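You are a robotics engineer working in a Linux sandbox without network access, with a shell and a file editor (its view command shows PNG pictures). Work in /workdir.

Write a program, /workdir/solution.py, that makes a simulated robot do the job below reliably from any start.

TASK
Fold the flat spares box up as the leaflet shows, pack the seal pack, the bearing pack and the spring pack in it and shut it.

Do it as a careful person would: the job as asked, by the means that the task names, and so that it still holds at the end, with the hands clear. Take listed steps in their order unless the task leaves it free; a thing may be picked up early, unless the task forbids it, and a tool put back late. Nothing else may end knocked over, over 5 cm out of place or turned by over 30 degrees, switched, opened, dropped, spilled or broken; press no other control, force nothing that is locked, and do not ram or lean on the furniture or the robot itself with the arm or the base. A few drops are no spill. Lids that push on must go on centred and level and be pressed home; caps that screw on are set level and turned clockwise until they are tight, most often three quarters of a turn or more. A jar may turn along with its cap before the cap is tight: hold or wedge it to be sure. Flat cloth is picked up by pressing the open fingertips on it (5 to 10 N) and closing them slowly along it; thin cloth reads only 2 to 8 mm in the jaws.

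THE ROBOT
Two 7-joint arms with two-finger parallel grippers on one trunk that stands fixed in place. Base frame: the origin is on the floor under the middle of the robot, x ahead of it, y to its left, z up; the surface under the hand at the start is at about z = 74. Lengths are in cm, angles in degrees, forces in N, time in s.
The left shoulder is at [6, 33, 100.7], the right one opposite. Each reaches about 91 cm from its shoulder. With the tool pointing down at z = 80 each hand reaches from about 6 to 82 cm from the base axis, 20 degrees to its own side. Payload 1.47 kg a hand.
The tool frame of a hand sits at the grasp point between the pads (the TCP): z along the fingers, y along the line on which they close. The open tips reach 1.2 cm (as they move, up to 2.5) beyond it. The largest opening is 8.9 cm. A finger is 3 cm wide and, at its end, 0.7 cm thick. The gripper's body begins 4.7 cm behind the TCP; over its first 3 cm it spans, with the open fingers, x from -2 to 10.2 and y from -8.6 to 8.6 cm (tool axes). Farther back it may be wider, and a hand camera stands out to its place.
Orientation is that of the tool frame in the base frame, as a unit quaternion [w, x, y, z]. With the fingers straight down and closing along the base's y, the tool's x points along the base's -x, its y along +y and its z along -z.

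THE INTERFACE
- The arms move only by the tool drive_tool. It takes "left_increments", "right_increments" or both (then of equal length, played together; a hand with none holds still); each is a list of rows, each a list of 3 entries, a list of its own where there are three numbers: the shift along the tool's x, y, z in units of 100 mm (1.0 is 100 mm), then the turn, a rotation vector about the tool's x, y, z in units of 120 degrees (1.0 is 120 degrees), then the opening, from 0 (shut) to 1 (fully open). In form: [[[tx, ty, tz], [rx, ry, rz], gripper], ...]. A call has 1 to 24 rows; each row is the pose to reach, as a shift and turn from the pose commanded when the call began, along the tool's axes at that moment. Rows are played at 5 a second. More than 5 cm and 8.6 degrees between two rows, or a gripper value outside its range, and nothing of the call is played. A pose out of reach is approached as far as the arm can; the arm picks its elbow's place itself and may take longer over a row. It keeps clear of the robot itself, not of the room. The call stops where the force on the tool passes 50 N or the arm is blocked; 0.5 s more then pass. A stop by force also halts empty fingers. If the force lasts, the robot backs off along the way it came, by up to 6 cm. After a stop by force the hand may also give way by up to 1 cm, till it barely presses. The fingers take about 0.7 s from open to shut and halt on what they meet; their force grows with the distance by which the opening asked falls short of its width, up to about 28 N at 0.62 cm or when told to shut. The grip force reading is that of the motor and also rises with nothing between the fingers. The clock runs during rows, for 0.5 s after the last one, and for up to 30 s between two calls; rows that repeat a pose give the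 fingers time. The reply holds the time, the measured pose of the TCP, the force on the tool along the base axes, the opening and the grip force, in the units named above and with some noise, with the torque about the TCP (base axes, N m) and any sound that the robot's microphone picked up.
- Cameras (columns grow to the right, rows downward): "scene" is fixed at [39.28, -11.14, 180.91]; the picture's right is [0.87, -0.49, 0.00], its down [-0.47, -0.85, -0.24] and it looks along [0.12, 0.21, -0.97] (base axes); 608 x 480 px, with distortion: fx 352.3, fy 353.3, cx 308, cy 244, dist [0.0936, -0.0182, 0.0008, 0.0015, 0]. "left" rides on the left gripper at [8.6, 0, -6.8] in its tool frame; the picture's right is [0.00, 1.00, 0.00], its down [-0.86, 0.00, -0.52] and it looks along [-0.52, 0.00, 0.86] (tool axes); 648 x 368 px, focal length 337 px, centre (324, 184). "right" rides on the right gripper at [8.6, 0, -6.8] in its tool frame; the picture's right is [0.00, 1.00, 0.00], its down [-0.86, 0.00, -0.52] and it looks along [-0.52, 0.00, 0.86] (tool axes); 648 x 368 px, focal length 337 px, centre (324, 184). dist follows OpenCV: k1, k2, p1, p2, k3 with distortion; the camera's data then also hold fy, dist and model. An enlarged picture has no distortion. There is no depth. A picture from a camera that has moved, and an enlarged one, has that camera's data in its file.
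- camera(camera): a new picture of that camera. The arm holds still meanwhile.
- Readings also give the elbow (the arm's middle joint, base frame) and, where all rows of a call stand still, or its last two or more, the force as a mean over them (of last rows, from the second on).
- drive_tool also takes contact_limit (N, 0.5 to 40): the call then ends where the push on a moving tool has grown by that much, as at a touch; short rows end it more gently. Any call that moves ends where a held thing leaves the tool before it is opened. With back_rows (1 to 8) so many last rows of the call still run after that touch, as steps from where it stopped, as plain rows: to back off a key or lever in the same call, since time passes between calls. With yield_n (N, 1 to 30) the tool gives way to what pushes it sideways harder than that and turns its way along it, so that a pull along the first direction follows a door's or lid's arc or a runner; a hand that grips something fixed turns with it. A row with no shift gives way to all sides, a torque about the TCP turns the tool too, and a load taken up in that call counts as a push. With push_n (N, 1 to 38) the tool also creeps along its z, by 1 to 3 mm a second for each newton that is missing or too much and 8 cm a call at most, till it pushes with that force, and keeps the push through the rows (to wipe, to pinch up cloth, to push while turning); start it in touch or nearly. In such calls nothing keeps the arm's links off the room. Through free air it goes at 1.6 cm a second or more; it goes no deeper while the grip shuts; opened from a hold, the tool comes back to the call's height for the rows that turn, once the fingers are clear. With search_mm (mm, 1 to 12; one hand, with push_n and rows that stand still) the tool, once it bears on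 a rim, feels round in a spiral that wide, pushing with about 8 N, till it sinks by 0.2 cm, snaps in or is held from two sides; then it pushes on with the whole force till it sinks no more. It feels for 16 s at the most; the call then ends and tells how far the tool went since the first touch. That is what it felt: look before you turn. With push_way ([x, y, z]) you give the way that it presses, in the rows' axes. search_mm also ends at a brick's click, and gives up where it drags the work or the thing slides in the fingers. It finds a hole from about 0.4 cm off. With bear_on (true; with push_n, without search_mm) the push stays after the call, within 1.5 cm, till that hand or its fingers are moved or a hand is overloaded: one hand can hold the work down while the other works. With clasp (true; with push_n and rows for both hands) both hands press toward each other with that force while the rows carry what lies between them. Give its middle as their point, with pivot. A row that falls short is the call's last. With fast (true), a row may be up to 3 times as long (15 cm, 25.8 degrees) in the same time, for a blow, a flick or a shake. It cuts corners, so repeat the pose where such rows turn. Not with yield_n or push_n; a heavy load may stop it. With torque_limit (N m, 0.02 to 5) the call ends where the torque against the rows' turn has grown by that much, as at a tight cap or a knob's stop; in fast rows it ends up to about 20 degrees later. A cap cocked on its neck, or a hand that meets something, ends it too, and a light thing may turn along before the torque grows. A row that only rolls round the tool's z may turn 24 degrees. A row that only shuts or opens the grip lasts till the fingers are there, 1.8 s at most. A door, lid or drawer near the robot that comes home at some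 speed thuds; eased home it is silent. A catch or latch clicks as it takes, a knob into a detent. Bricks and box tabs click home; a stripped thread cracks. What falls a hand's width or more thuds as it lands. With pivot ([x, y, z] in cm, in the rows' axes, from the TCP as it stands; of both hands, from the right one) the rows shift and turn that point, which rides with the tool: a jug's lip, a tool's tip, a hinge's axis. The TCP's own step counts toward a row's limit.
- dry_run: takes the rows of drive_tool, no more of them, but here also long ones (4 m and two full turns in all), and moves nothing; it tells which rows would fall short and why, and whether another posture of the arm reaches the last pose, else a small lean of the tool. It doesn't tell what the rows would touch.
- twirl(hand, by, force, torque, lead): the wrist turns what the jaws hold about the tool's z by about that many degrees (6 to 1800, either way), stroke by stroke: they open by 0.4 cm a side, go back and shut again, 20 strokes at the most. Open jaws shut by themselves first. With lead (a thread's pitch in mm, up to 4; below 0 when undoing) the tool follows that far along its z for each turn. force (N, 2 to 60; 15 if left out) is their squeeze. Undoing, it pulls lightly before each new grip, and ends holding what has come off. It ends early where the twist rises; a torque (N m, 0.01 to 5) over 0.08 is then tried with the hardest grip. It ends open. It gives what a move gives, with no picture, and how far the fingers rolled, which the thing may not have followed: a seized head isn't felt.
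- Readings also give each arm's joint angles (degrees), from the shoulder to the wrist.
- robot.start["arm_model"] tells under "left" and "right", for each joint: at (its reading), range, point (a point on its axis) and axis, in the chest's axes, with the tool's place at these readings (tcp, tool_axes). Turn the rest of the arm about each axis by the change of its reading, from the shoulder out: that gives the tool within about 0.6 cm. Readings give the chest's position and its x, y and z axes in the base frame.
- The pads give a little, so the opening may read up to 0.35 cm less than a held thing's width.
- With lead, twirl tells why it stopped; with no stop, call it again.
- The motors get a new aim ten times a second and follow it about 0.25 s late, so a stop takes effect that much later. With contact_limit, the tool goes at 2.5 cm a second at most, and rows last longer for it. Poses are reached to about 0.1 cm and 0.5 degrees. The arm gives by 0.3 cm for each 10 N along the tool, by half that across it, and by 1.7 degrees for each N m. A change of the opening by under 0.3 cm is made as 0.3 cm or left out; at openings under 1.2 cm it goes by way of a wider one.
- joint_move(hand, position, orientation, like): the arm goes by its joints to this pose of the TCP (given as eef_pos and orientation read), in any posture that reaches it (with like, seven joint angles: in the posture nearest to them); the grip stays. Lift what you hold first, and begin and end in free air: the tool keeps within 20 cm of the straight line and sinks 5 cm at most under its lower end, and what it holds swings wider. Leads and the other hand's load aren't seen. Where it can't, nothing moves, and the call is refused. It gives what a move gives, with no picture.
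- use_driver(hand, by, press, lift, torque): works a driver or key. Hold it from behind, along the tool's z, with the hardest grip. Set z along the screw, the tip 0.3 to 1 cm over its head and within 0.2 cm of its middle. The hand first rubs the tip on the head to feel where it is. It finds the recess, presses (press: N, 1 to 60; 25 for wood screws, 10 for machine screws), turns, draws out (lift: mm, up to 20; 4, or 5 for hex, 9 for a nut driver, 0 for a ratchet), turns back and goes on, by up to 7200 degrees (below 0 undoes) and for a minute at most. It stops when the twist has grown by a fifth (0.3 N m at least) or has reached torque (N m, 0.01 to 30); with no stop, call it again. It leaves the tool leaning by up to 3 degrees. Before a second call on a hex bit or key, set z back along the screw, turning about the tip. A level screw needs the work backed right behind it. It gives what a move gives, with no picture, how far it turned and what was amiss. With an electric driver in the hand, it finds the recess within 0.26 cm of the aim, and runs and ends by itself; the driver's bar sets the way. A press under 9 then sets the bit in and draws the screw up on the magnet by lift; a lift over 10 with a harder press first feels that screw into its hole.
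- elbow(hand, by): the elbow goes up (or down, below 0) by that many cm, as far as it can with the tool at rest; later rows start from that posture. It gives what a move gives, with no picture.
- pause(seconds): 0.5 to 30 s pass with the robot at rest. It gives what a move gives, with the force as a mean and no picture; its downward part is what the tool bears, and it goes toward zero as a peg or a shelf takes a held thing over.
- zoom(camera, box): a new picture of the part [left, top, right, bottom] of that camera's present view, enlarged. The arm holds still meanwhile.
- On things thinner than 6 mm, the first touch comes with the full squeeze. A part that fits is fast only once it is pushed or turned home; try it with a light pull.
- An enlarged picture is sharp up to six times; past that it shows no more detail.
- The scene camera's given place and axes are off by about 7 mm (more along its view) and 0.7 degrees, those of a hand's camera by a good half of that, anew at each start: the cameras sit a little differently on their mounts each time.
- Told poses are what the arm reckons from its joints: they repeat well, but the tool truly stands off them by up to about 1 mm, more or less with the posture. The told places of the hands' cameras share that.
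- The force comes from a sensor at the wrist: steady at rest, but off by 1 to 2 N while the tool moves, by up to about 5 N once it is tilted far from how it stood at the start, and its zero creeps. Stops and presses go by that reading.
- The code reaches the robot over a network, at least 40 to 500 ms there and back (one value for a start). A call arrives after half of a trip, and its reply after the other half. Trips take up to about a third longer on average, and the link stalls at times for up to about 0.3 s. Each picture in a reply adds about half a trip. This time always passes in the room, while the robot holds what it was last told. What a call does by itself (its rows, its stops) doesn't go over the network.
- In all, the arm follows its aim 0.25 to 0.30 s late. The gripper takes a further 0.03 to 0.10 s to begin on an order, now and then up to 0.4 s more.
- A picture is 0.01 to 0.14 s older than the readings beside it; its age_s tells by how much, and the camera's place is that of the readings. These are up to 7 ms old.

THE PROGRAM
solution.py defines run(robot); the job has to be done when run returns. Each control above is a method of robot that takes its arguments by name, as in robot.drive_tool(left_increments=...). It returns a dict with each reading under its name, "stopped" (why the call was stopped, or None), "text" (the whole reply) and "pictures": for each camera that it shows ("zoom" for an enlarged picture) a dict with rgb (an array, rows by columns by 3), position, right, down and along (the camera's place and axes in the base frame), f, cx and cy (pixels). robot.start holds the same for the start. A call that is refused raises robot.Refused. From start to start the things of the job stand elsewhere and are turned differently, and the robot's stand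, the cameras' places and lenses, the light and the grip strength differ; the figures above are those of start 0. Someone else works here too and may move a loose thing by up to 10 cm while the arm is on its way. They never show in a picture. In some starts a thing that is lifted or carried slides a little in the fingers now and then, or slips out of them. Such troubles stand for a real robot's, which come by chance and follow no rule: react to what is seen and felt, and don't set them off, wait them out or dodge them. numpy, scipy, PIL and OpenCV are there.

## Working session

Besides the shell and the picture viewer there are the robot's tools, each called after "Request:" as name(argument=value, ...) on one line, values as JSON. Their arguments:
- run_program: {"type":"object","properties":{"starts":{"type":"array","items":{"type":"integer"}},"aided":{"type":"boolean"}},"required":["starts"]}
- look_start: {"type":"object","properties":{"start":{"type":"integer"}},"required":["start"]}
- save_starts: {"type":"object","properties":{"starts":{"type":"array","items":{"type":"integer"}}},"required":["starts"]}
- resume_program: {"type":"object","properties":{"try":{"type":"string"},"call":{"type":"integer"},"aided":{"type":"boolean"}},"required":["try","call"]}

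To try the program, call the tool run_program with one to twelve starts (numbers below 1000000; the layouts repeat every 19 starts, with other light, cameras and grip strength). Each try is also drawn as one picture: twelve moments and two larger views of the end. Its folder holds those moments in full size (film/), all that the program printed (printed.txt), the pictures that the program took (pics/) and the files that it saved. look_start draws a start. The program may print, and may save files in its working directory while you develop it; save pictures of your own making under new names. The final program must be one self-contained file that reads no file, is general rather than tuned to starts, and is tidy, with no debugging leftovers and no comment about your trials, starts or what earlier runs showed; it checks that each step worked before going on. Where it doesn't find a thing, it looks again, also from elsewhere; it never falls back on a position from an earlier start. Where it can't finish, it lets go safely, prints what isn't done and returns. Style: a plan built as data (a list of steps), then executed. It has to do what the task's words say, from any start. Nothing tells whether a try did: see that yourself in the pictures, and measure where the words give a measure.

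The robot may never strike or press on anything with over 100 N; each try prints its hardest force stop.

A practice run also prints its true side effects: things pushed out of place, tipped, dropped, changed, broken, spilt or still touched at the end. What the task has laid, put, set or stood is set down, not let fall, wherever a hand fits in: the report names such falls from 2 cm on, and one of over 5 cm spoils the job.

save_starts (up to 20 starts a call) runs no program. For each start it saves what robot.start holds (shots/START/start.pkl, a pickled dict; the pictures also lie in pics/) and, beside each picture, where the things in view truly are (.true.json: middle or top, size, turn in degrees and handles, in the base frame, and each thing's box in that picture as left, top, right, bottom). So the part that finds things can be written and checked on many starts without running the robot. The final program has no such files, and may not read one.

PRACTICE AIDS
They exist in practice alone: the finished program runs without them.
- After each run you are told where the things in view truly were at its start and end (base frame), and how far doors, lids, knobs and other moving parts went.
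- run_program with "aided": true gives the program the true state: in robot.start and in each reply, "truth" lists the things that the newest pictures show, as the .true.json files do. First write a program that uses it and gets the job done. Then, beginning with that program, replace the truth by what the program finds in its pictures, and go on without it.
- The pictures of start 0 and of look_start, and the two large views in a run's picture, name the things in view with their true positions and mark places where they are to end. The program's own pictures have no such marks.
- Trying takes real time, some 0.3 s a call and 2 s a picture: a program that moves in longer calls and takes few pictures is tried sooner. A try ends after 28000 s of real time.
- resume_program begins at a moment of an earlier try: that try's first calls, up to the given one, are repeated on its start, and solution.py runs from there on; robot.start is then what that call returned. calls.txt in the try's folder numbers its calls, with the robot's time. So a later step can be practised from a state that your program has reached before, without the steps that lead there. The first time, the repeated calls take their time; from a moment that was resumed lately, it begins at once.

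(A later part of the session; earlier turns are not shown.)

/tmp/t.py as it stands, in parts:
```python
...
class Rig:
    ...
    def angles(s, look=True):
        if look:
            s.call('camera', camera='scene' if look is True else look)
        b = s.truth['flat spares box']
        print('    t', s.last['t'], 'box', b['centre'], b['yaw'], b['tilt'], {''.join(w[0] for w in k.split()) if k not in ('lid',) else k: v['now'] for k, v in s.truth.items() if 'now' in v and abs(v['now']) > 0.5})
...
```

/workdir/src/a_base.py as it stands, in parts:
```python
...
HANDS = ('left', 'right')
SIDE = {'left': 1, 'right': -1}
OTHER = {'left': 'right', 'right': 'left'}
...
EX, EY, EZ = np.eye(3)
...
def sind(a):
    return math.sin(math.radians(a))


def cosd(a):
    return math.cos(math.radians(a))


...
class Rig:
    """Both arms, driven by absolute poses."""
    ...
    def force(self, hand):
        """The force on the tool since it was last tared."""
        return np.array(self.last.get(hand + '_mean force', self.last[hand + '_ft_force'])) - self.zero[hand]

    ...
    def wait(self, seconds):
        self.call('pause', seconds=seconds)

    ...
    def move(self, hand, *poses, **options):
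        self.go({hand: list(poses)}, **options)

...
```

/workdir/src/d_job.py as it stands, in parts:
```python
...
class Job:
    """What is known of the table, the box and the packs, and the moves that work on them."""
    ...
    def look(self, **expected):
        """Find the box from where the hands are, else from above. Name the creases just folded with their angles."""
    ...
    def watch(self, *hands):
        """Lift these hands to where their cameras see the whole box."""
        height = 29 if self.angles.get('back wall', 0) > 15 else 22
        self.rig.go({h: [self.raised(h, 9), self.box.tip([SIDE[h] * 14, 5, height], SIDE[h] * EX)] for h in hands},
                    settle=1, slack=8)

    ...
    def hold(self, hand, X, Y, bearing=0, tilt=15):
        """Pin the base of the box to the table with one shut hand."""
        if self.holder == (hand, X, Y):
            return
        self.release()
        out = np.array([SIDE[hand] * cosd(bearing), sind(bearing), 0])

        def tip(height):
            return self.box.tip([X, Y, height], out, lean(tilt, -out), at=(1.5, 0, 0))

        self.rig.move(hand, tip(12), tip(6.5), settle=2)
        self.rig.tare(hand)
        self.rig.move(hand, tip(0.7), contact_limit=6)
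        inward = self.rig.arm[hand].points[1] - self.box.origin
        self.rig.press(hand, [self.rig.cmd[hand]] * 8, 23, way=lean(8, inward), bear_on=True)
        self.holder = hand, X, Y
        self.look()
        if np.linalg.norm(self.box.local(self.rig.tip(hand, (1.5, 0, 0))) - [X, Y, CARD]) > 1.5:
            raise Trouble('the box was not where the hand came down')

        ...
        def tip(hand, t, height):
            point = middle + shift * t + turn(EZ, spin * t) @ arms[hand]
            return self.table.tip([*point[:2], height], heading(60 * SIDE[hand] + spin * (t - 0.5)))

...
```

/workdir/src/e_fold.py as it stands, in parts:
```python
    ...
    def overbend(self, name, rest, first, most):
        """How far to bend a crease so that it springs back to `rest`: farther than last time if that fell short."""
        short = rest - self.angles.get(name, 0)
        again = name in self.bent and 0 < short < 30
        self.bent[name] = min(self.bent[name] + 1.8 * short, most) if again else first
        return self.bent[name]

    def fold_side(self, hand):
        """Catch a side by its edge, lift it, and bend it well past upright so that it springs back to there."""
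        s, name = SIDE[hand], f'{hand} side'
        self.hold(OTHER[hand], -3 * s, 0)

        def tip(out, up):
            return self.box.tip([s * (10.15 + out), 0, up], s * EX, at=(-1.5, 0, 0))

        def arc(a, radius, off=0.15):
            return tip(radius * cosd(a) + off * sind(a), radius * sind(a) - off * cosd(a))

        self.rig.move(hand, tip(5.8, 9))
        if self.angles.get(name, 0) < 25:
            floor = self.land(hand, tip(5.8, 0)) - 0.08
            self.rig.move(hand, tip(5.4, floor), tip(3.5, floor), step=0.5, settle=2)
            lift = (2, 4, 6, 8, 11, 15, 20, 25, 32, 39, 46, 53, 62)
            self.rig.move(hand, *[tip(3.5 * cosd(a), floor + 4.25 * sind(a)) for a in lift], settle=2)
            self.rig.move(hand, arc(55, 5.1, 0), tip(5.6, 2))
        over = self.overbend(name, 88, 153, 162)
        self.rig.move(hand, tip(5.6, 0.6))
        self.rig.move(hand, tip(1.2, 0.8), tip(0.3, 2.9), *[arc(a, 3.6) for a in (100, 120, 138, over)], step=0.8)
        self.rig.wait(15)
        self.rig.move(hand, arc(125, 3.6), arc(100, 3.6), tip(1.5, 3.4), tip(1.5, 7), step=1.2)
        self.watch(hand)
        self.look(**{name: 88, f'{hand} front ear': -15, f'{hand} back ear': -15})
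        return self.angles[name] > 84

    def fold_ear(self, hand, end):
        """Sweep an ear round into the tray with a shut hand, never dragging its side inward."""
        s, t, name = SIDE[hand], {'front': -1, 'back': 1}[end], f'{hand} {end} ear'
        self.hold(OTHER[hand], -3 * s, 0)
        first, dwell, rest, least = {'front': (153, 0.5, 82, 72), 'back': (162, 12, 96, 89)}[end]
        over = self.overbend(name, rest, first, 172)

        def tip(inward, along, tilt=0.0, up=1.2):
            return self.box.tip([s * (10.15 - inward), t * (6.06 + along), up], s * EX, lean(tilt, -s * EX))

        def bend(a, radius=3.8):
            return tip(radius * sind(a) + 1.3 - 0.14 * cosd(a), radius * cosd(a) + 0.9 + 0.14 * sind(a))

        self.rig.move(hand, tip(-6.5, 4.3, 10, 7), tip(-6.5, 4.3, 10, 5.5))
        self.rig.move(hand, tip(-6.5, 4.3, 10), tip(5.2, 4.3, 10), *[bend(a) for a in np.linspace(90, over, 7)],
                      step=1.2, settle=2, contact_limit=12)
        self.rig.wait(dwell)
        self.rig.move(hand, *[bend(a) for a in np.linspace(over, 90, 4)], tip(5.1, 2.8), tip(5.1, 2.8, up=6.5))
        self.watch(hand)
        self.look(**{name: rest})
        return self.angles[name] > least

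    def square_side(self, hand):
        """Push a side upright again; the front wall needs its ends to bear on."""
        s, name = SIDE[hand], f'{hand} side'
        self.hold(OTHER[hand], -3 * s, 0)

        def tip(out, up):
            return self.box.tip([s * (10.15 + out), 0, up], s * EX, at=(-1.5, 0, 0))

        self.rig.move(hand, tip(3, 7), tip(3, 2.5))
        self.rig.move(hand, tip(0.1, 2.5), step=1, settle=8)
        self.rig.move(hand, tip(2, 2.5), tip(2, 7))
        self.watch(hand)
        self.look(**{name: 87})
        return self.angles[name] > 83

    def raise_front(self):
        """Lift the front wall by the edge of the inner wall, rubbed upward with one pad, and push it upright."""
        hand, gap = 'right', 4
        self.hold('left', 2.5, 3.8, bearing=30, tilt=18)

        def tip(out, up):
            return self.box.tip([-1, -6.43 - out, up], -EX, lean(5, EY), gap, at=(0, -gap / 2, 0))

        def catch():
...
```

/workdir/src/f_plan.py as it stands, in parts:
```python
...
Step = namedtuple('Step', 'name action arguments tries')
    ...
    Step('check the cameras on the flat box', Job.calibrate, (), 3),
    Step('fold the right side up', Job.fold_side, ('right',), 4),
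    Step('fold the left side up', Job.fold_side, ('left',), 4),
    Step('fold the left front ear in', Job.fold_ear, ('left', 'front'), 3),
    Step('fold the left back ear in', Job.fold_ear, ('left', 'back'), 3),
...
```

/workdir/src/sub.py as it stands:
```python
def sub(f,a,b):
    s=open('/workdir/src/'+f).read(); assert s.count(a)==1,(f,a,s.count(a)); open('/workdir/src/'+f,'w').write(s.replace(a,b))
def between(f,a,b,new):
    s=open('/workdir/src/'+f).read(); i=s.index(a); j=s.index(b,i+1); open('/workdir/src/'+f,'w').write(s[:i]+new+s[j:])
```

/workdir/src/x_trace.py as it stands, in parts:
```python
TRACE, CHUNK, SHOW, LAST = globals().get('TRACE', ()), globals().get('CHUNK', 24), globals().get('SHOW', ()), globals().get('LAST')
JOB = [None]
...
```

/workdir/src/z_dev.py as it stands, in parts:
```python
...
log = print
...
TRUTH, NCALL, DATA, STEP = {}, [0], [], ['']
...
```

```bash
cd /workdir/src; cat b_model.py c_eyes.py
```

```text
# ---------------------------------------------------------------- the box

CARD = 0.28
Panel = namedtuple('Panel', 'parent hinge outward outline')


def box_panels():
    """Each panel of the flat box: what it hangs on, a point of its crease, the way it lies from there, its outline."""
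    def both(half):
        return half + [(-x, y) for x, y in half[::-1]]

    panels = {
        'base': Panel(None, (0, 0), (0, 1), both([(10.15, -6.43), (10.15, 6.4)])),
        'front wall': Panel('base', (0, -6.43), (0, -1), both([(10.25, -11.22), (10.25, -6.43)])),
        'wall top': Panel('front wall', (0, -11.22), (0, -1), both([(9.9, -11.86), (9.9, -11.22)])),
        'inner wall': Panel('wall top', (0, -11.86), (0, -1),
                            both([(3.4, -16.38), (3.5, -16.7), (6.5, -16.7), (6.6, -16.38), (9.68, -16.38),
                                  (9.86, -11.86)])),
        'back wall': Panel('base', (0, 6.4), (0, 1), both([(10.2, 6.4), (10.2, 11.2)])),
        'lid': Panel('back wall', (0, 11.2), (0, 1), both([(9.78, 11.2), (9.78, 23.01)])),
        'flap': Panel('lid', (0, 23.01), (0, 1), both([(9.15, 23.01), (8.1, 26.9)])),
    }
    wing = [(9.7, 11.75), (10.5, 12.0), (11.38, 12.68), (12.64, 14.17), (13.6, 16.2), (13.6, 20.8), (9.7, 22.3)]
    side = [(10.15, -6.06), (14.9, -6.06), (14.9, 6.06), (10.15, 6.06)]
    for hand, s in SIDE.items():
        panels[f'{hand} side'] = Panel('base', (s * 10.15, 0), (s, 0), [(s * x, y) for x, y in side])
        panels[f'{hand} wing'] = Panel('lid', (s * 9.7, 17), (s, 0), [(s * x, y) for x, y in wing])
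        for end, t, tip in (('front', -1, 12.0), ('back', 1, 11.67)):
            ear = [(10.45, 6.06), (14.71, 6.06), (14.71, tip - 1.95), (13.68, tip), (10.45, tip)]
            panels[f'{hand} {end} ear'] = Panel(f'{hand} side', (s * 12, t * 6.06), (0, t),
                                                [(s * x, t * y) for x, y in ear])
    return panels


class Solid:
    """A thing made of hinged slabs, with sample points along their rims."""

    def __init__(self, panels, thickness):
        self.panels, self.thickness = panels, thickness
        self.hinges = [name for name, panel in panels.items() if panel.parent]
        self.corners, self.rims = {}, {}
        for name, panel in panels.items():
            outline = np.array(panel.outline, float)
            low, high = (np.c_[outline, np.full(len(outline), z)] for z in (0, thickness))
            self.corners[name] = np.vstack([low, high])
            edges = [edge for face in (low, high) for edge in zip(face, np.roll(face, -1, 0))] + list(zip(low, high))
            rim = []
            for a, b in edges:
                n = int(np.linalg.norm(b - a) / 0.6)
                rim += [np.r_[a + (b - a) * (k + 0.5) / n, unit(b - a)] for k in range(n)]
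            self.rims[name] = np.array(rim)
        self.owner = np.concatenate([[name] * len(rim) for name, rim in self.rims.items()])
        self.swings = {hinge: np.array([hinge in self.chain(name) for name in self.owner]) for hinge in self.hinges}

    def chain(self, name):
        return [name] + self.chain(self.panels[name].parent) if name else []

    def placed(self, frame, angles):
        """For each panel its turn and shift into the base frame, and a point and the axis of its crease."""
        out = {None: (frame.R, frame.origin)}
        for name, panel in self.panels.items():
            R, t = out[panel.parent][:2]
            point, axis = np.array([*panel.hinge, CARD / 2]), np.array([panel.outward[1], -panel.outward[0], 0.0])
            T = cv2.Rodrigues(axis * math.radians(angles.get(name, 0.0)))[0]
            out[name] = (R @ T, t + R @ (point - T @ point), t + R @ point, R @ axis)
        del out[None]
        return out

    def slabs(self, placed):
        return [self.corners[name] @ R.T + t for name, (R, t, _, _) in placed.items()]

    def rim(self, placed):
        points = np.vstack([self.rims[name][:, :3] @ R.T + t for name, (R, t, _, _) in placed.items()])
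        tangents = np.vstack([self.rims[name][:, 3:] @ R.T for name, (R, _, _, _) in placed.items()])
        return points, tangents


BOX = Solid(box_panels(), CARD)
Pack = namedtuple('Pack', 'width length colour slot')
PACK_HEIGHT = 1.8
PACKS = {'seal pack': Pack(4.6, 7.0, 'green', 5.7),
         'bearing pack': Pack(4.8, 4.8, 'blue', 0.3),
         'spring pack': Pack(4.0, 7.5, 'yellow', -5.9)}


def pack_solid(pack):
    x, y = pack.width / 2, pack.length / 2
    return Solid({'pack': Panel(None, (0, 0), (0, 1), [(-x, -y), (x, -y), (x, y), (-x, y)])}, PACK_HEIGHT)


PACK_SOLIDS = {name: pack_solid(pack) for name, pack in PACKS.items()}


# ---------------------------------------------------------------- seeing

TINTS = {'card': (30, 12, 0.34), 'yellow': (53, 12, 0.5), 'green': (153, 30, 0.25), 'blue': (220, 25, 0.4)}
MAP_CORNER, MAP_CELL, MAP_SHAPE = np.array([15.0, -75.0]), 0.5, (180, 300)
Fit = namedtuple('Fit', 'frame angles share count shares')


def hand_blocks(pose):
    """The corners of blocks that enclose a gripper, its camera and its wrist."""
    half = pose.gap / 2
    spans = [((-2.3, 4.1), (-5.3, 5.3), (7.0, 30)), ((-5.6, 0), (-2.1, 2.1), (10.4, 15.3)),
             ((3, 12), (-2.2, 2.2), (9.0, 14))]
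    for s in (1, -1):
        spans += [((-1.7, 1.7), (s * (half - 0.2), s * (half + 1.5)), (-0.2, 5.5)),
                  ((-1.7, 1.7), (s * half, s * min(half + 5.3, 8.9)), (4.3, 9))]
    blocks = [np.array([(x, y, tip_reach(pose.gap) - up) for x in xs for y in ys for up in ups])
              for xs, ys, ups in spans]
    return [block @ pose.R.T + pose.p for block in blocks]


class View:
    """One picture of a hand camera."""

    def __init__(self, picture, hand, hands, eyes):
        self.hand, self.eyes = hand, eyes
        self.position = np.array(picture['position'], float)
        self.axes = np.array([picture['right'], picture['down'], picture['along']], float)
        self.f, self.centre = picture['f'], np.array([picture['cx'], picture['cy']]) - 0.5
        rgb = np.asarray(picture['rgb'], np.float32) / 255
        self.shape = rgb.shape[:2]
        own = hand_blocks(hands[hand])
        self.clear = 1.0 - self.draw(own[3:] + hand_blocks(hands[OTHER[hand]])).astype(np.float32)
        if hand not in eyes.white:
            high, low = rgb.max(2), rgb.min(2)
            grey = rgb[(high > 0.25) & (high < 0.96) & (high - low < 0.25 * high)]
            eyes.white[hand] = np.median(grey / grey.mean(1, keepdims=True), 0) if len(grey) else np.float32(1)
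        self.hsv = cv2.cvtColor(cv2.GaussianBlur(rgb / eyes.white[hand], (0, 0), 0.7), cv2.COLOR_RGB2HSV)
        self.light = np.log(self.hsv[..., 2] + 0.05)
        self.tints = {}

    def tint(self, colour):
        """How much each pixel has this colour, from 0 to 1."""
        if colour not in self.tints:
            middle, width, full = TINTS[colour]
            hue, saturation, value = self.hsv.transpose(2, 0, 1)
            near = np.clip((width - np.abs(wrap(hue - middle))) / 4, 0, 1)
            self.tints[colour] = near * np.clip(saturation * value / (value + 0.04) / full, 0, 1)
        return self.tints[colour]

    def camera(self):
        """The camera's place and axes, with the error of its mount taken out."""
        mount = self.eyes.mount[self.hand]
        axes = cv2.Rodrigues(mount[3:])[0] @ self.axes
        return self.position - mount[:3] @ axes, axes

    def to_camera(self, points):
        position, axes = self.camera()
        return (points - position) @ axes.T

    def project(self, points):
        p = self.to_camera(points)
        return self.centre + self.f * p[..., :2] / np.maximum(p[..., 2:], 0.5)

    def draw(self, blocks, scale=1.0):
        """The silhouette of convex blocks."""
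        mask = np.zeros([round(n * scale) for n in self.shape], np.uint8)
        for block in blocks:
            if self.to_camera(block)[:, 2].max() > 1:
                pixels = np.clip((self.project(block) + 0.5) * scale - 0.5, -20000, 20000)
                cv2.fillConvexPoly(mask, cv2.convexHull(np.int32(pixels * 8)), 1, shift=3)
        return mask

    def at(self, image, pixels):
        pixels = np.float32(pixels)
        return cv2.remap(image, pixels[..., 0], pixels[..., 1], cv2.INTER_LINEAR)

    def from_above(self, image, level):
        """An image laid onto the map of a level plane, and where the plane is seen."""
        cells = np.stack(np.indices(MAP_SHAPE), -1) * MAP_CELL + MAP_CORNER
        pixels = self.project(np.dstack([cells, np.full(MAP_SHAPE, level)]))
        return self.at(image, pixels), self.at(self.clear, pixels) > 0.99

    def edges(self, solid, placed, colour, reach):
        """Where the outline of a colour lies near the silhouette of a solid.

        Gives the rim samples on the silhouette, their outward normals in the picture and how many pixels
        outward the edge was found (nan where there is none).
        """
        points, tangents = solid.rim(placed)
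        pixels = self.project(points)
        along = self.project(points + 0.05 * tangents) - pixels
        normals = along[:, ::-1] * [1, -1] / (np.linalg.norm(along, axis=1, keepdims=True) + 1e-9)
        mask = self.draw(solid.slabs(placed), 2)
        inside = self.at(mask, 2 * (pixels[:, None] + normals[:, None] * np.c_[[-4, -1, 1, 4]]) + 0.5) > 0
        flip = inside[:, 2] & ~inside[:, :2].any(1)
        keep = np.flatnonzero(flip | (inside[:, 1] & ~inside[:, 2:].any(1)))
        normals[flip] *= -1
        if not len(keep):
            return keep, normals[keep], np.zeros(0)
        offsets = np.arange(-reach - 2.0, reach + 2.1, 0.5)
        lines = pixels[keep, None] + normals[keep, None] * offsets[:, None]
        clear, tint = self.at(self.clear, lines), self.at(self.tint(colour), lines)
        fall = np.clip(tint[:, :-1] - tint[:, 1:], 0, None) * (np.minimum(clear[:, :-1], clear[:, 1:]) > 0.99)
        middles = offsets[1:] - 0.25
        strength = ndimage.uniform_filter1d(fall, 7, axis=1) * 7
        where = ndimage.uniform_filter1d(fall * middles, 7, axis=1) * 7 / (strength + 1e-6)
        best = np.argmax(strength * (1 - 0.5 * np.abs(middles) / (reach + 2)), 1)
        rows = np.arange(len(keep))
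        found = np.where(strength[rows, best] > 0.4, where[rows, best], np.nan)
        shown = clear[:, np.abs(offsets) <= 3].min(1) > 0.99
        return keep[shown], normals[keep[shown]], found[shown]


class Eyes:
    """Finds things by fitting their silhouettes to pictures of the hand cameras."""

    def __init__(self, rig, table):
        self.rig, self.table = rig, table
        self.mount = {h: np.zeros(6) for h in HANDS}
        self.white = {}

    def view(self, hand):
        picture = self.rig.call('camera', camera=hand)['pictures'][hand]
        return View(picture, hand, {h: self.rig.measured(h) for h in HANDS}, self)

    def search(self, views, solid, colour, guess, angles, yaws, allowed=None):
        """The frame, at one of these yaws, in which a solid best covers the pixels of its colour."""
        level = guess.origin[2] + solid.thickness / 2
        maps = []
        for view in views:
            tint, seen = view.from_above(view.tint(colour), level)
            maps.append(np.float32((2 * tint - 1) * seen))
        half = int(np.abs(np.vstack(list(solid.corners.values()))[:, :2]).max() * 1.3 / MAP_CELL) + 8
        maps = [np.pad(m, half) for m in maps]
        best = -np.inf, guess
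        for yaw in yaws:
            slabs = solid.slabs(solid.placed(Frame(*guess.origin, yaw), angles))
            score = np.zeros(MAP_SHAPE, np.float32)
            for view, colours in zip(views, maps):
                eye = view.camera()[0]
                shape = np.zeros((2 * half + 1,) * 2, np.uint8)
                for slab in slabs:
                    cast = eye + (slab - eye) * (eye[2] - level) / np.maximum(eye[2] - slab[:, 2:], 3)
                    cells = (cast - guess.origin)[:, 1::-1] / MAP_CELL + half
                    cv2.fillConvexPoly(shape, cv2.convexHull(np.int32(cells * 8)), 1, shift=3)
                template = 2 * np.float32(shape) - cv2.dilate(shape, np.ones((7, 7), np.uint8))
                score += cv2.matchTemplate(colours, template, cv2.TM_CCORR)
            if allowed is not None:
                score[~allowed] = -np.inf
            cell = np.unravel_index(np.argmax(score), MAP_SHAPE)
            if score[cell] > best[0]:
                best = score[cell], Frame(*(MAP_CORNER + np.array(cell) * MAP_CELL), guess.origin[2], yaw)
        return best[1]

    @staticmethod
    def overlap(views, solid, colour, frame, angles):
        slabs = solid.slabs(solid.placed(frame, angles))
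        total = 0.0
        for view in views:
            mask = view.draw(slabs, 0.5)
            total += float((((2 * view.tint(colour) - 1) * view.clear)[::2, ::2] * mask).sum())
        return total

    def fit(self, views, solid, colour, frame, angles, loose, calibrate=False):
        """Refine a frame and the angles of the creases in `loose`, which tells how far each may be off."""
        angles, hinges = dict(angles), list(loose)
        n = 3 + len(hinges)
        spread = np.r_[5, 5, 0.3, np.radians([loose[name] for name in hinges])]
        moved = np.zeros(n)
        if calibrate:
            spread = np.r_[spread, np.tile([0.4] * 3 + [0.008] * 3, 2)]
            moved = np.r_[moved, self.mount['left'], self.mount['right']]
        for reach in (24, 16, 10, 7, 5, 4, 4):
            placed = solid.placed(frame, angles)
            points = solid.rim(placed)[0]
            H, b, owners, misses = np.diag(spread ** -2.0), -moved / spread ** 2, [], []
            for view in views:
                keep, normals, found = view.edges(solid, placed, colour, reach)
                P, p = points[keep], view.to_camera(points[keep])
                slope = view.f / p[:, 2:] * np.c_[normals, -(normals * p[:, :2]).sum(1) / p[:, 2]]
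                pull = slope @ view.camera()[1]
                J = np.zeros((len(keep), len(spread)))
                J[:, :2], J[:, 2] = pull[:, :2], np.cross(P - frame.origin, pull)[:, 2]
                for k, name in enumerate(hinges):
                    _, _, pivot, axis = placed[name]
                    J[:, 3 + k] = np.cross(P - pivot, pull) @ axis * solid.swings[name][keep]
                if calibrate:
                    k = n + 6 * HANDS.index(view.hand)
                    J[:, k:k + 6] = np.c_[slope, np.cross(p, slope)]
                miss = np.nan_to_num(found, nan=99)
                weight = np.clip(1 - (miss / (0.8 * reach)) ** 2, 0, 1) ** 2 / (0.5 * reach) ** 2
                H, b = H + J.T @ (J * weight[:, None]), b + J.T @ (weight * miss)
                owners += list(solid.owner[keep])
                misses += list(np.abs(miss) * np.maximum(p[:, 2], 25) / view.f)
            step = np.linalg.solve(H, b)
            moved = moved + step
            frame = Frame(*(frame.origin + [step[0], step[1], 0]), frame.yaw + math.degrees(step[2]))
            for k, name in enumerate(hinges):
                angles[name] = angles.get(name, 0.0) + math.degrees(step[3 + k])
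            if calibrate:
                self.mount = {'left': moved[n:n + 6], 'right': moved[n + 6:]}
        owners, hits = np.array(owners), np.array(misses) < (0.2 if self.mount['left'].any() else 0.5)
        shares = {name: hits[owners == name].mean() for name in solid.panels if (owners == name).sum() > 5}
        return Fit(frame, angles, hits.mean() if len(hits) else 0.0, int(hits.sum()), shares)

    @staticmethod
    def cut_edge(views, frame, angles, name):
        """The angle at which the outer edge of a side or an ear lies on the dashes of cut card, or None."""
        outline = np.array(BOX.panels[name].outline)
        ends = outline[np.abs(outline[:, 0]) > np.abs(outline[:, 0]).max() - 0.01]
        count = int(np.linalg.norm(ends[1] - ends[0]) / 0.07)
        edge = np.c_[np.linspace(*ends, count), np.full(count, CARD / 2)]
        scan = np.arange(40.0 if 'side' in name else -40.0, 126)
        lines = np.array([edge @ R.T + t for R, t, _, _ in
                          (BOX.placed(frame, {**angles, name: a})[name] for a in scan)])
        for view in sorted(views, key=lambda v: np.linalg.norm((v.position - lines[0, 0])[:2])):
            pixels = view.project(lines)
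            light = view.at(view.light, pixels)
            dashes = np.abs(light - ndimage.gaussian_filter1d(light, 5, axis=1)).mean(1)
            dashes *= view.at(view.clear, pixels).min(1) > 0.99
            if view.to_camera(lines[0, 0])[2] > 15 and dashes.max() > max(0.055, 3 * np.median(dashes)):
                return float(scan[np.argmax(dashes)])
        return None

    def table_sides(self, views, things):
        """The near, right and left edges of the table: the first long lines from its middle outward."""
        sides = []
        for axis, first, way, span in ((0, 62, -1, (-42, 42)), (1, -25, -1, (48, 85)), (1, 25, 1, (48, 85))):
            across, along = first + way * np.arange(0, 45, 0.2), np.arange(*span, 0.5)
            grid = np.stack(np.meshgrid(across, along, indexing='ij'), -1)[..., ::1 - 2 * axis]
            points = np.dstack([grid, np.full(grid.shape[:2], self.table)])
            lines, counts = np.zeros(len(across)), np.zeros(len(across))
            for view in views:
                pixels = view.project(points)
                free = view.clear * (1 - cv2.dilate(view.draw(things), np.ones((13, 13), np.uint8)))
                seen = ndimage.minimum_filter1d(view.at(free, pixels), 9, axis=0) > 0.99
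                light = ndimage.uniform_filter1d(view.at(view.light, pixels), 5, axis=1)
                contrast = ndimage.maximum_filter1d(light, 5, axis=0) - ndimage.minimum_filter1d(light, 5, axis=0)
                lines += (ndimage.maximum_filter1d(contrast > 0.07, 3, axis=0) & seen).sum(1)
                counts += seen.sum(1)
            unseen = np.maximum.accumulate(counts[::-1])[::-1] < 15
            edge = (lines > 0.6 * np.maximum(counts, 25)) | unseen
            sides.append(across[np.argmax(edge)] + 0.5 * way if edge.any() else across[-1])
        return sides

    def bare_table(self, views, sides):
        """The cells of the map that show nothing but the grey table top."""
        x, y = np.indices(MAP_SHAPE) * MAP_CELL + MAP_CORNER[:, None, None]
        within = (x > sides[0]) & (y > sides[1]) & (y < sides[2])
        bare = np.zeros(MAP_SHAPE, bool)
        for view in views:
            light, seen = view.from_above(view.light, self.table)
            grey = seen & within & (view.from_above(view.hsv[..., 1].copy(), self.table)[0] < 0.14)
            if grey.any():
                usual = np.median(light[grey])
                bare |= grey & (light < usual + 0.22) & (light > usual - 0.5)
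        return ndimage.binary_closing(bare, iterations=1)
```

```bash
cd /workdir/src; cat z_dev.py lg sm sub.py off.py vz.py; ls ../runs | tail -20; ./lg 060
```

```text
import builtins, pickle, time, traceback
_log = open('log.txt', 'w')
def print(*a, **k):
    builtins.print(*a, **k, file=_log, flush=True)
log = print
np.set_printoptions(precision=2, suppress=True, linewidth=200)
TRUTH, NCALL, DATA, STEP = {}, [0], [], ['']
USE_TRUTH = False
def tname(n):
    n = n.replace('flat spares box ', '').replace('lid wing', 'wing').replace('lid flap', 'flap')
    return n.replace('left', '@').replace('right', 'left').replace('@', 'right')
def short(n): return n if n == 'lid' else ''.join(w[0] for w in n.split())
_call = Rig.call
def _dev_call(self, name, **args):
    r = _call(self, name, **args)
    NCALL[0] += 1
    for t in r.get('truth') or []:
        TRUTH[tname(t['name'])] = dict(t, call=NCALL[0])
    if r.get('stopped') or 'out of reach' in r['text']:
        log('   [%d] STOP' % NCALL[0], (r.get('stopped') or ''.join(re.findall('.*out of reach.*', r['text'])))[:130])
    if 'heard' in r['text']: log('   [%d]' % NCALL[0], *re.findall('heard.*', r['text']))
    if name == 'camera' and args['camera'] in HANDS:
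        h = args['camera']
        DATA.append(dict(tag=STEP[0], call=NCALL[0], hand=h, pic={k: v for k, v in r['pictures'][h].items() if k != 'rgb'}, png=cv2.imencode('.png', r['pictures'][h]['rgb'])[1], truth=r.get('truth'), pose={k: (self.measured(k).p, self.measured(k).R, self.gap(k)) for k in HANDS}))
    return r
Rig.call = _dev_call
def true_box():
    b = TRUTH['flat spares box']; yaws = [b['yaw']]
    for k, off in (('front wall', 180), ('back wall', 0), ('right side', 90), ('left side', -90)):
        if k in TRUTH:
            a = TRUTH[k]['axis']; d = wrap(math.degrees(math.atan2(a[1], a[0])) - off - b['yaw'])
            if abs(d) < 1: yaws += [b['yaw'] + d] * 2
    return Frame(*b['centre'][:2], 74, np.mean(yaws))
_find_box = Job.find_box
FITS = []
_fit_box = Job.fit_box
def _dev_fit_box(self, *a, **k):
    f = _fit_box(self, *a, **k); FITS.append(f); return f
Job.fit_box = _dev_fit_box
def _dev_find_box(self, views, folded=()):
    FITS.clear(); before = dict(box=self.box and (*self.box.origin, self.box.yaw), angles=dict(self.angles), loose=dict(self.loose), folded=list(folded), n=len(views), mount=dict(self.eyes.mount), white=dict(self.eyes.white))
    DATA[-1]['look'] = before
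    ok = _find_box(self, views, folded)
    s = '  [%d] look %s' % (NCALL[0], ' '.join('%.2f/%d' % (f.share, f.count) for f in FITS))
    if self.box: s += ' at %.1f %.1f %.0f' % (*self.box.origin[:2], self.box.yaw)
    if 'flat spares box' in TRUTH and self.box:
        t = true_box(); e = t.local(self.box.origin); s += ' err %.2f %.2f %.1f |' % (e[0], e[1], wrap(self.box.yaw - t.yaw))
        for n in BOX.hinges:
            if n in TRUTH and TRUTH[n]['call'] > NCALL[0] - len(views):
                a = TRUTH[n]['now']; d = self.angles.get(n, 0) - a
                if n in folded or abs(d) > 3 or abs(a - TRUTH.get('_' + n, 0)) > 3: s += ' %s %.0f(%+.0f)' % (short(n), a, d); TRUTH['_' + n] = a
                if USE_TRUTH: self.angles[n] = a if abs(a) > 0.5 else 0
        if USE_TRUTH: self.box, ok = t, True
    else: s += ' |' + ''.join(' %s %.0f' % (short(n), self.angles[n]) for n in folded)
    log(s)
    return ok
Job.find_box = _dev_find_box
_find_pack = Job.find_pack
def _dev_find_pack(self, name, views):
    ok = _find_pack(self, name, views)
    e = self.packs[name].origin[:2] - TRUTH[name]['centre'][:2] if ok and name in TRUTH else None
    if not ok or e is not None and np.abs(e).max() > (0.3 if self.eyes.mount['left'].any() else 0.9): log('  [%d] pack' % NCALL[0], name, ok, e)
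    return ok
Job.find_pack = _dev_find_pack
_attempt = attempt
def attempt(job, step):
    STEP[0] = step.name
    state = {k: v for k, v in job.__dict__.items() if k not in ('rig', 'eyes')}
    enc = lambda v: ('F', *v.origin, v.yaw) if isinstance(v, Frame) else {k: enc(x) for k, x in v.items()} if isinstance(v, dict) else v
    STATES[step.name] = pickle.dumps(dict(call=NCALL[0], job=enc(state), mount=job.eyes.mount, white=job.eyes.white, table=job.eyes.table, heard=job.rig.heard, cmd={h: (c.p, c.R, c.gap) for h, c in job.rig.cmd.items()}, model=MODEL[0]))
    log('[%d] t=%.0f %s' % (NCALL[0], job.rig.last['t'], step.name))
    return _attempt(job, step)
STATES, MODEL, RESUME = {}, [None], None
_run = run
def run(robot):
    try:
        if RESUME:
            import base64, zlib
            name, blob = RESUME; st = pickle.loads(zlib.decompress(base64.b64decode(blob)))
            robot.start.setdefault('arm_model', st['model'][0]); robot.start.setdefault('chest position', st['model'][1])
            for h in HANDS:
                c = st['cmd'][h]; x, y, z, w = Rotation.from_matrix(c[1]).as_quat()
                for k, v in (('_eef_pos', list(c[0])), ('_orientation', [w, x, y, z]), ('_finger_gap', c[2]), ('_ft_force', [0, 0, 0])): robot.start.setdefault(h + k, v)
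            robot.start.setdefault('t', 0)
            dec = lambda v: Frame(*v[1:]) if isinstance(v, tuple) and v and v[0] == 'F' else {k: dec(x) for k, x in v.items()} if isinstance(v, dict) else v
            init = Job.__init__
            def _init(self, robot):
                init(self, robot); self.__dict__.update(dec(st['job'])); self.eyes.mount, self.eyes.white, self.eyes.table = st['mount'], st['white'], st['table']
                self.rig.heard = st['heard']; self.rig.cmd = {h: Pose(*c) for h, c in st['cmd'].items()}
            Job.__init__ = _init; NCALL[0] = st['call']
            del PLAN[:[s.name for s in PLAN].index(globals().get('RENAME', name))]
        MODEL[0] = (robot.start['arm_model'], robot.start['chest position'])
        _run(robot)
    except Exception:
        log(traceback.format_exc()[-900:])
    finally:
        pickle.dump(DATA, open('data.pkl', 'wb')); pickle.dump(STATES, open('states.pkl', 'wb'))
#!/bin/bash
cd /workdir; n=$(ls runs | tail -1 | cut -c1-3); for d in runs/${1:-$n}*; do echo "== $d"; cat $d/log.txt; done; date
#!/usr/bin/env python3
"""compact summary of logs"""
import sys,glob,re,os
n=sys.argv[1] if len(sys.argv)>1 else sorted(os.listdir('/workdir/runs'))[-1][:3]
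for d in sorted(glob.glob(f'/workdir/runs/{n}*')):
    if not os.path.exists(d+'/log.txt'): print(d,'no log'); continue
    L=open(d+'/log.txt').read().splitlines(); out=[]; E=[]; step=''; cal=False; nd=0
    for l in L:
        m=re.match(r'\[(\d+)\] t=(\d+) (.*)',l)
        if m:
            step=m[3]; cal|='side up' in step
            out.append('\n' if False else f"<{m[1]} {''.join(w[0] for w in step.split() if w not in('the','and'))}>"); continue
        m=re.match(r'\s*\[(\d+)\] look (.*?) at (\S+) (\S+) (\S+)(?: err (\S+) (\S+) (\S+))? \|(.*)',l)
        if m:
            sh=max(float(x.split('/')[0]) for x in m[2].split()); e=[float(m[i]) for i in (6,7,8)] if m[6] else [0,0,0]
            bad=cal and (sh<0.7 or max(abs(e[0]),abs(e[1]))>0.3 or abs(e[2])>0.8) or sh<0.5
            if cal: E.append(e)
            if 'turn' in step or 'find' in step: out.append(f'({float(m[3]):.0f},{float(m[4]):.0f},{m[5]})')
            if bad: out.append(f'[{m[1]} sh{m[2]} e{e}]')
            if m[9].strip(): out.append(m[9].strip().replace('(+0)','').replace('(-0)','')+';')
            continue
        if 'held thing left' in l and 'wing' in step: continue
        out.append('\n   !'+l.strip()[:150]+'\n')
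    import numpy as np
    print('==',os.path.basename(d),'bias',np.round(np.median(E,0),2) if E else '',' '.join(out).replace('\n \n','\n').replace(' \n   !',' !').replace('\n ',' '))
def sub(f,a,b):
    s=open('/workdir/src/'+f).read(); assert s.count(a)==1,(f,a,s.count(a)); open('/workdir/src/'+f,'w').write(s.replace(a,b))
def between(f,a,b,new):
    s=open('/workdir/src/'+f).read(); i=s.index(a); j=s.index(b,i+1); open('/workdir/src/'+f,'w').write(s[:i]+new+s[j:])
import sys; sys.path.insert(0,'/workdir/src')
for f in ('a_base.py','b_model.py','c_eyes.py'): exec(open('/workdir/src/'+f).read())
from vz import data, mont
import time
np.set_printoptions(precision=2, suppress=True, linewidth=200)
def mkview(d,eyes): return View(d['pic'],d['hand'],{h:Pose(*d['pose'][h]) for h in HANDS},eyes)
def tname(n):
    n=n.replace('flat spares box ','').replace('lid wing','wing').replace('lid flap','flap')
    return n.replace('left','@').replace('right','left').replace('@','right')
def tr(ds):
    T={}
    for d in ds:
        for t in d['truth'] or []: T[tname(t['name'])]=t
    return T
def overlay(v,d,solid,colour,fit):
    im=d['pic']['rgb'].copy(); pl=solid.placed(fit.frame,fit.angles)
    im[(v.clear<0.5)]=im[(v.clear<0.5)]//2+np.uint8([0,0,70])
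    keep,n,found=v.edges(solid,pl,colour,4); P=v.project(solid.rim(pl)[0])[keep]
    for p,f in zip(P,found): cv2.circle(im,tuple(np.int32(p*8).tolist()),10,(0,255,0) if abs(f)<1.5 else (255,0,0),-1,shift=3)
    return im
import numpy as np, cv2, pickle, sys
sys.path.insert(0,'/workdir/dev')
from vis0 import project, top
def data(run):
    D=pickle.load(open(f'/workdir/runs/{run}/data.pkl','rb'))
    for d in D: d['pic']['rgb']=cv2.imdecode(d['png'],1)
    return D
def mont(ims,cols,sc=1.0,out='/tmp/m.png'):
    ims=[cv2.resize(i,None,fx=sc,fy=sc,interpolation=cv2.INTER_AREA) if sc!=1 else i for i in ims]
    ims=[np.dstack([i]*3) if i.ndim==2 else i for i in ims]
    H=max(i.shape[0] for i in ims); W=max(i.shape[1] for i in ims)
    o=np.zeros((-(-len(ims)//cols)*H,cols*W,3),np.uint8)
    for k,i in enumerate(ims): o[(k//cols)*H:(k//cols)*H+i.shape[0],(k%cols)*W:(k%cols)*W+i.shape[1]]=i
    cv2.imwrite(out,o[...,::-1])
049_start16
050_start16
051_start13
051_start14
051_start3
051_start8
052_start13
053_start13
054_start0
054_start14
054_start16
054_start18
054_start4
054_start5
055_start16
056_start16
057_start4
058_start4
059_start4
060_start4
== runs/060_start4
[113] t=160 fold the right side up
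  [118] look 0.99/197 at 52.8 -9.0 90 err 0.03 0.00 -0.1 |
   floor -0.02 [ 4.  6. 23.]
     F [ 5.  6. 23.] [-16.   3.   9.]
     F [ 7.  6. 24.] [-15.   5.  13.]
  [132] look 0.97/173 at 53.3 -8.2 90 err 0.04 0.01 0.0 | rs 83(+1) rfe -0(+0) rbe -0(+2)
fold the right side up: it did not work
Not done: fold the right side up; fold the left side up; fold the left front ear in; fold the left back ear in; stand the left side upright; fold the right front ear in; fold the right back ear in; stand the right side upright; fold the front wall up; roll the inner wall over and lock its tabs; fold the back wall and the lid up; fold the wings up; fold the left wing in; fold the right wing in; fold the flap in; pack the seal pack; pack the bearing pack; pack the spring pack; shut the lid
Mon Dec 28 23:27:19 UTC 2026
```

```bash
cd /workdir/src; cat > /tmp/e.py <<'EOF'
from sub import *
between('e_fold.py','    def fold_side(self, hand):','    def fold_ear(self, hand, end):','''    def at_side(self, hand, out, up):
        """The pose with the inner corner of the shut fingertips that far outside a side's crease and that high."""
        return self.box.tip([SIDE[hand] * (10.15 + out), 0, up], SIDE[hand] * EX, at=(-1.5, 0, 0))

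    def round_side(self, hand, a, radius, off=0.15):
        return self.at_side(hand, radius * cosd(a) + off * sind(a), radius * sind(a) - off * cosd(a))

    def lift_side(self, hand):
        """Catch a flat side by its edge and lift it, so that a finger fits under it."""
        name = f'{hand} side'
        self.hold(OTHER[hand], -3 * SIDE[hand], 0)
        self.rig.move(hand, self.at_side(hand, 5.8, 9))
        floor = self.land(hand, self.at_side(hand, 5.8, 0)) - 0.08
        self.rig.move(hand, self.at_side(hand, 5.4, floor), self.at_side(hand, 3.6, floor), step=0.5, settle=2)
        lift = (2, 4, 6, 8, 11, 15, 20, 25, 32, 39, 46, 53, 62)
        self.rig.move(hand, *[self.at_side(hand, 3.6 * cosd(a), floor + 4.25 * sind(a)) for a in lift], settle=2)
        self.rig.move(hand, self.round_side(hand, 55, 5.1, 0), self.at_side(hand, 5.6, 4))
        self.watch(hand)
        self.look(**{name: 35})
        return self.angles[name] > 22

    def bend_side(self, hand):
        """Bend a side well past upright, so that it springs back to there."""
        name = f'{hand} side'
        self.hold(OTHER[hand], -3 * SIDE[hand], 0)
        over = self.overbend(name, 88, 153, 162)
        self.rig.move(hand, self.at_side(hand, 5.8, 9), self.at_side(hand, 5.6, 0.6))
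        self.rig.move(hand, self.at_side(hand, 1.2, 0.8), self.at_side(hand, 0.3, 2.9),
                      *[self.round_side(hand, a, 3.6) for a in (100, 120, 138, over)], step=0.8)
        self.rig.wait(15)
        self.rig.move(hand, self.round_side(hand, 125, 3.6), self.round_side(hand, 100, 3.6),
                      self.at_side(hand, 1.5, 3.4), self.at_side(hand, 1.5, 7), step=1.2)
        self.watch(hand)
        self.look(**{name: 88, f'{hand} front ear': -15, f'{hand} back ear': -15})
        return self.angles[name] > 84

''')
between('e_fold.py','    def square_side(self, hand):','    def raise_front(self):','''    def square_side(self, hand):
        """Push a side upright again; the front wall needs its ends to bear on."""
        name = f'{hand} side'
        self.hold(OTHER[hand], -3 * SIDE[hand], 0)
        self.rig.move(hand, self.at_side(hand, 3, 7), self.at_side(hand, 3, 2.5))
        self.rig.move(hand, self.at_side(hand, 0.1, 2.5), step=1, settle=8)
        self.rig.move(hand, self.at_side(hand, 2, 2.5), self.at_side(hand, 2, 7))
        self.watch(hand)
        self.look(**{name: 87})
        return self.angles[name] > 83

''')
sub('f_plan.py','''    Step('fold the right side up', Job.fold_side, ('right',), 4),
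    Step('fold the left side up', Job.fold_side, ('left',), 4),
''','''    Step('lift the right side', Job.lift_side, ('right',), 4),
    Step('fold the right side up', Job.bend_side, ('right',), 3),
    Step('lift the left side', Job.lift_side, ('left',), 4),
    Step('fold the left side up', Job.bend_side, ('left',), 3),
''')
sub('d_job.py','* 8, 23, way','* 8, 26, way')
EOF
./py /tmp/e.py
cat > x_a.py <<'EOF'
WHO=('right',); TRACE=('roll the inner',); CHUNK=2; SHOW=('fw','wt','iw','lfe','rfe','ls','rs'); LAST='roll the inner'; TRIES=2; CAMS=('scene',); BELOW=9.5
RENAME='lift the right side'
_land=Job.land
def land(self,*a):
    r=_land(self,*a); log('   floor %.2f'%r, (self.rig.force(self.holder[0])@self.box.R).round(0)); return r
Job.land=land
_mv=Rig.move
def mv(self,hand,*p,**k):
    _mv(self,hand,*p,**k)
    if 'lift the' in STEP[0] and JOB[0].holder and k.get('settle')==2: log('     F',*[(self.force(h)@JOB[0].box.R).round(0) for h in HANDS])
Rig.move=mv
EOF
./mk 054_start4 "right side" x_a.py x_trace.py
```

```text
fold the right side up call 113
```

Request:
resume_program(try="054_start4", call=113, aided=true)

```text
start 4: the program ran to its end; ended at 516 s after 149 calls; force stops 0; side effects: none; picture: runs/061_start4/film.png
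truly, at the start (base frame, cm): flat spares box middle [53.5, -15.4, 74.1], turned -92.0 degrees; seal pack middle [47.8, 11.5, 74.9], turned -27.0 degrees; flat spares box inside top [53.7, -15.4, 74.3], turned -92.0 degrees; bearing pack middle [60.9, -40.7, 74.9], turned 86.0 degrees; spring pack middle [77.0, -44.8, 74.9], turned 82.0 degrees; flat spares box left side middle [53.9, -2.8, 74.1], turned to 0.0 degrees (shut 90.0, open 0.0); flat spares box left back ear middle [62.7, -3.1, 74.1], turned to 0.0 degrees (shut 90.0, open 0.0); flat spares box left front ear middle [44.9, -2.6, 74.1], turned to -0.0 degrees (shut 90.0, open 0.0); flat spares box right front ear middle [44.2, -27.7, 74.1], turned to -0.0 degrees (shut 90.0, open 0.0); flat spares box right side middle [53.2, -28.0, 74.1], turned to 0.0 degrees (shut 90.0, open 0.0); flat spares box left lid wing middle [71.3, -4.4, 74.1], turned to 0.0 degrees (shut 90.0, open 0.0); flat spares box right back ear middle [61.9, -28.2, 74.1], turned to 0.0 degrees (shut 90.0, open 0.0); flat spares box back wall middle [62.4, -15.7, 74.1], turned to -0.0 degrees (shut 90.0, open 0.0); flat spares box front wall middle [44.7, -15.1, 74.1], turned to -0.0 degrees (shut 90.0, open 0.0); flat spares box wall top middle [42.0, -15.1, 74.1], turned to -0.0 degrees (shut 90.0, open 0.0); flat spares box inner wall middle [39.3, -15.0, 74.1], turned to -0.0 degrees (shut 90.0, open 0.0)
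truly, at the end (base frame, cm): flat spares box middle [53.1, -9.1, 74.2], turned 90.0 degrees; flat spares box inside top [52.9, -9.1, 74.3], turned 90.0 degrees; bearing pack middle [60.9, -40.7, 74.9], turned 86.0 degrees; spring pack middle [70.9, -44.7, 74.9], turned 81.0 degrees; flat spares box right back ear middle [47.3, -1.5, 76.7], turned to 94.8 degrees (shut 90.0, open 0.0); flat spares box left side middle [53.1, -19.4, 76.6], turned to 87.6 degrees (shut 90.0, open 0.0); flat spares box left back ear middle [47.2, -16.6, 76.7], turned to 94.1 degrees (shut 90.0, open 0.0); flat spares box right side middle [53.2, 1.2, 76.6], turned to 86.4 degrees (shut 90.0, open 0.0); flat spares box right front ear middle [59.6, -1.7, 76.7], turned to 82.1 degrees (shut 90.0, open 0.0); flat spares box back wall middle [44.3, -9.1, 74.2], turned to 0.1 degrees (shut 90.0, open 0.0); flat spares box left front ear middle [59.6, -16.5, 76.7], turned to 81.9 degrees (shut 90.0, open 0.0); flat spares box front wall middle [61.9, -9.2, 74.2], turned to 0.1 degrees (shut 90.0, open 0.0); flat spares box left lid wing middle [35.6, -20.5, 74.1], turned to 0.0 degrees (shut 90.0, open 0.0); flat spares box lid middle [36.0, -9.0, 74.1], turned to -0.4 degrees (shut 90.0, open 0.0); flat spares box wall top middle [64.7, -9.2, 74.2], turned to -0.1 degrees (shut 90.0, open 0.0); flat spares box right lid wing middle [35.8, 2.4, 74.1], turned to 0.0 degrees (shut 90.0, open 0.0)
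truly, parts that move: flat spares box left side turns from 90 (shut) to 0 (open) degrees: 0 at the start, 0 to 146.1 on the way, 87.6 at the end; flat spares box left back ear turns from 90 (shut) to 0 (open) degrees: 0 at the start, -27.9 to 159.7 on the way, 94.1 at the end; flat spares box left front ear turns from 90 (shut) to 0 (open) degrees: -0 at the start, -27.9 to 150.7 on the way, 81.9 at the end; flat spares box right front ear turns from 90 (shut) to 0 (open) degrees: -0 at the start, -22.8 to 150.8 on the way, 82.1 at the end; flat spares box right side turns from 90 (shut) to 0 (open) degrees: 0 at the start, 0 to 144.2 on the way, 86.4 at the end; flat spares box left lid wing turns from 90 (shut) to 0 (open) degrees: 0 at the start, 0 to 0 on the way, 0 at the end; flat spares box right back ear turns from 90 (shut) to 0 (open) degrees: 0 at the start, -22.7 to 159.8 on the way, 94.8 at the end; flat spares box back wall turns from 90 (shut) to 0 (open) degrees: -0 at the start, -0 to 0.1 on the way, 0.1 at the end
```

```bash
cd /workdir/src; ./lg
```

```text
== runs/061_start4
[113] t=160 lift the right side
  [118] look 0.99/198 at 52.8 -9.0 90 err 0.04 -0.00 -0.1 |
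   floor -0.02 [ 6.  7. 26.]
     F [ 6.  6. 26.] [-15.   2.  10.]
     F [ 7.  7. 27.] [-15.   4.  14.]
  [128] look 1.00/169 at 52.9 -9.1 90 err -0.06 0.01 -0.2 | rs 25(+2)
[128] t=183 fold the right side up
  [135] look 0.90/162 at 53.1 -8.7 90 err -0.05 -0.04 -0.1 | rs 87(+1) rfe -13(+0) rbe -13(+2)
[135] t=210 lift the left side
  [142] look 0.80/177 at 52.9 -8.6 90 err 0.08 -0.03 -0.1 |
   floor -0.02 [-2.  8. 26.]
     F [17.  4. 12.] [-2.  7. 25.]
     F [14.  3. 13.] [-5.  7. 27.]
  [152] look 0.77/141 at 53.1 -8.9 91 err 0.02 -0.04 -0.1 | ls 24(+0)
[152] t=238 fold the left side up
  [159] look 0.72/141 at 53.4 -9.5 90 err 0.04 -0.03 0.0 | ls 86(+1) lfe -10(+1) lbe -10(+2)
[159] t=264 fold the left front ear in
  [167] look 0.78/144 at 53.4 -9.4 89 err 0.01 0.07 -0.1 | ls 78(+0) lfe 82(+4)
[167] t=284 fold the left back ear in
  [175] look 0.77/137 at 53.5 -9.3 89 err -0.02 -0.02 -0.2 | lfe 82(+4) lbe 95(+0)
[175] t=314 stand the left side upright
  [181] look 0.78/137 at 53.5 -9.3 89 err -0.02 -0.00 -0.3 | ls 86(+0) lfe 82(+4)
[181] t=322 fold the right front ear in
  [188] look 0.99/170 at 53.3 -9.3 89 err 0.05 0.03 -0.1 | lfe 82(+4) rbe -13(+3)
  [196] look 0.97/159 at 53.3 -9.3 89 err -0.05 0.05 0.0 | lfe 82(+4) rs 79(+1) rfe 82(+3)
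[196] t=354 fold the right back ear in
  [204] look 0.98/159 at 53.4 -9.4 89 err 0.02 -0.02 -0.0 | lfe 82(+4) rbe 94(+1)
[204] t=385 stand the right side upright
  [210] look 0.99/160 at 53.4 -9.4 89 err -0.02 -0.02 -0.0 | lfe 82(+4) rs 88(+0)
[210] t=393 fold the front wall up
  [217] look 0.91/172 at 53.4 -9.4 90 err 0.03 0.02 0.1 |
   floor -0.10 [ 4.  5. 26.]
  [238] look 0.93/181 at 53.5 -9.5 90 err 0.07 -0.00 0.1 | fw 0(-2)
fold the front wall up: it did not work
   floor -0.08 [ 2.  3. 26.]
  [259] look 0.93/177 at 53.5 -9.6 89 err 0.07 -0.01 -0.0 | fw 0(-1)
fold the front wall up: it did not work
Not done: fold the front wall up; roll the inner wall over and lock its tabs; fold the back wall and the lid up; fold the wings up; fold the left wing in; fold the right wing in; fold the flap in; pack the seal pack; pack the bearing pack; pack the spring pack; shut the lid
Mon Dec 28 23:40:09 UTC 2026
```

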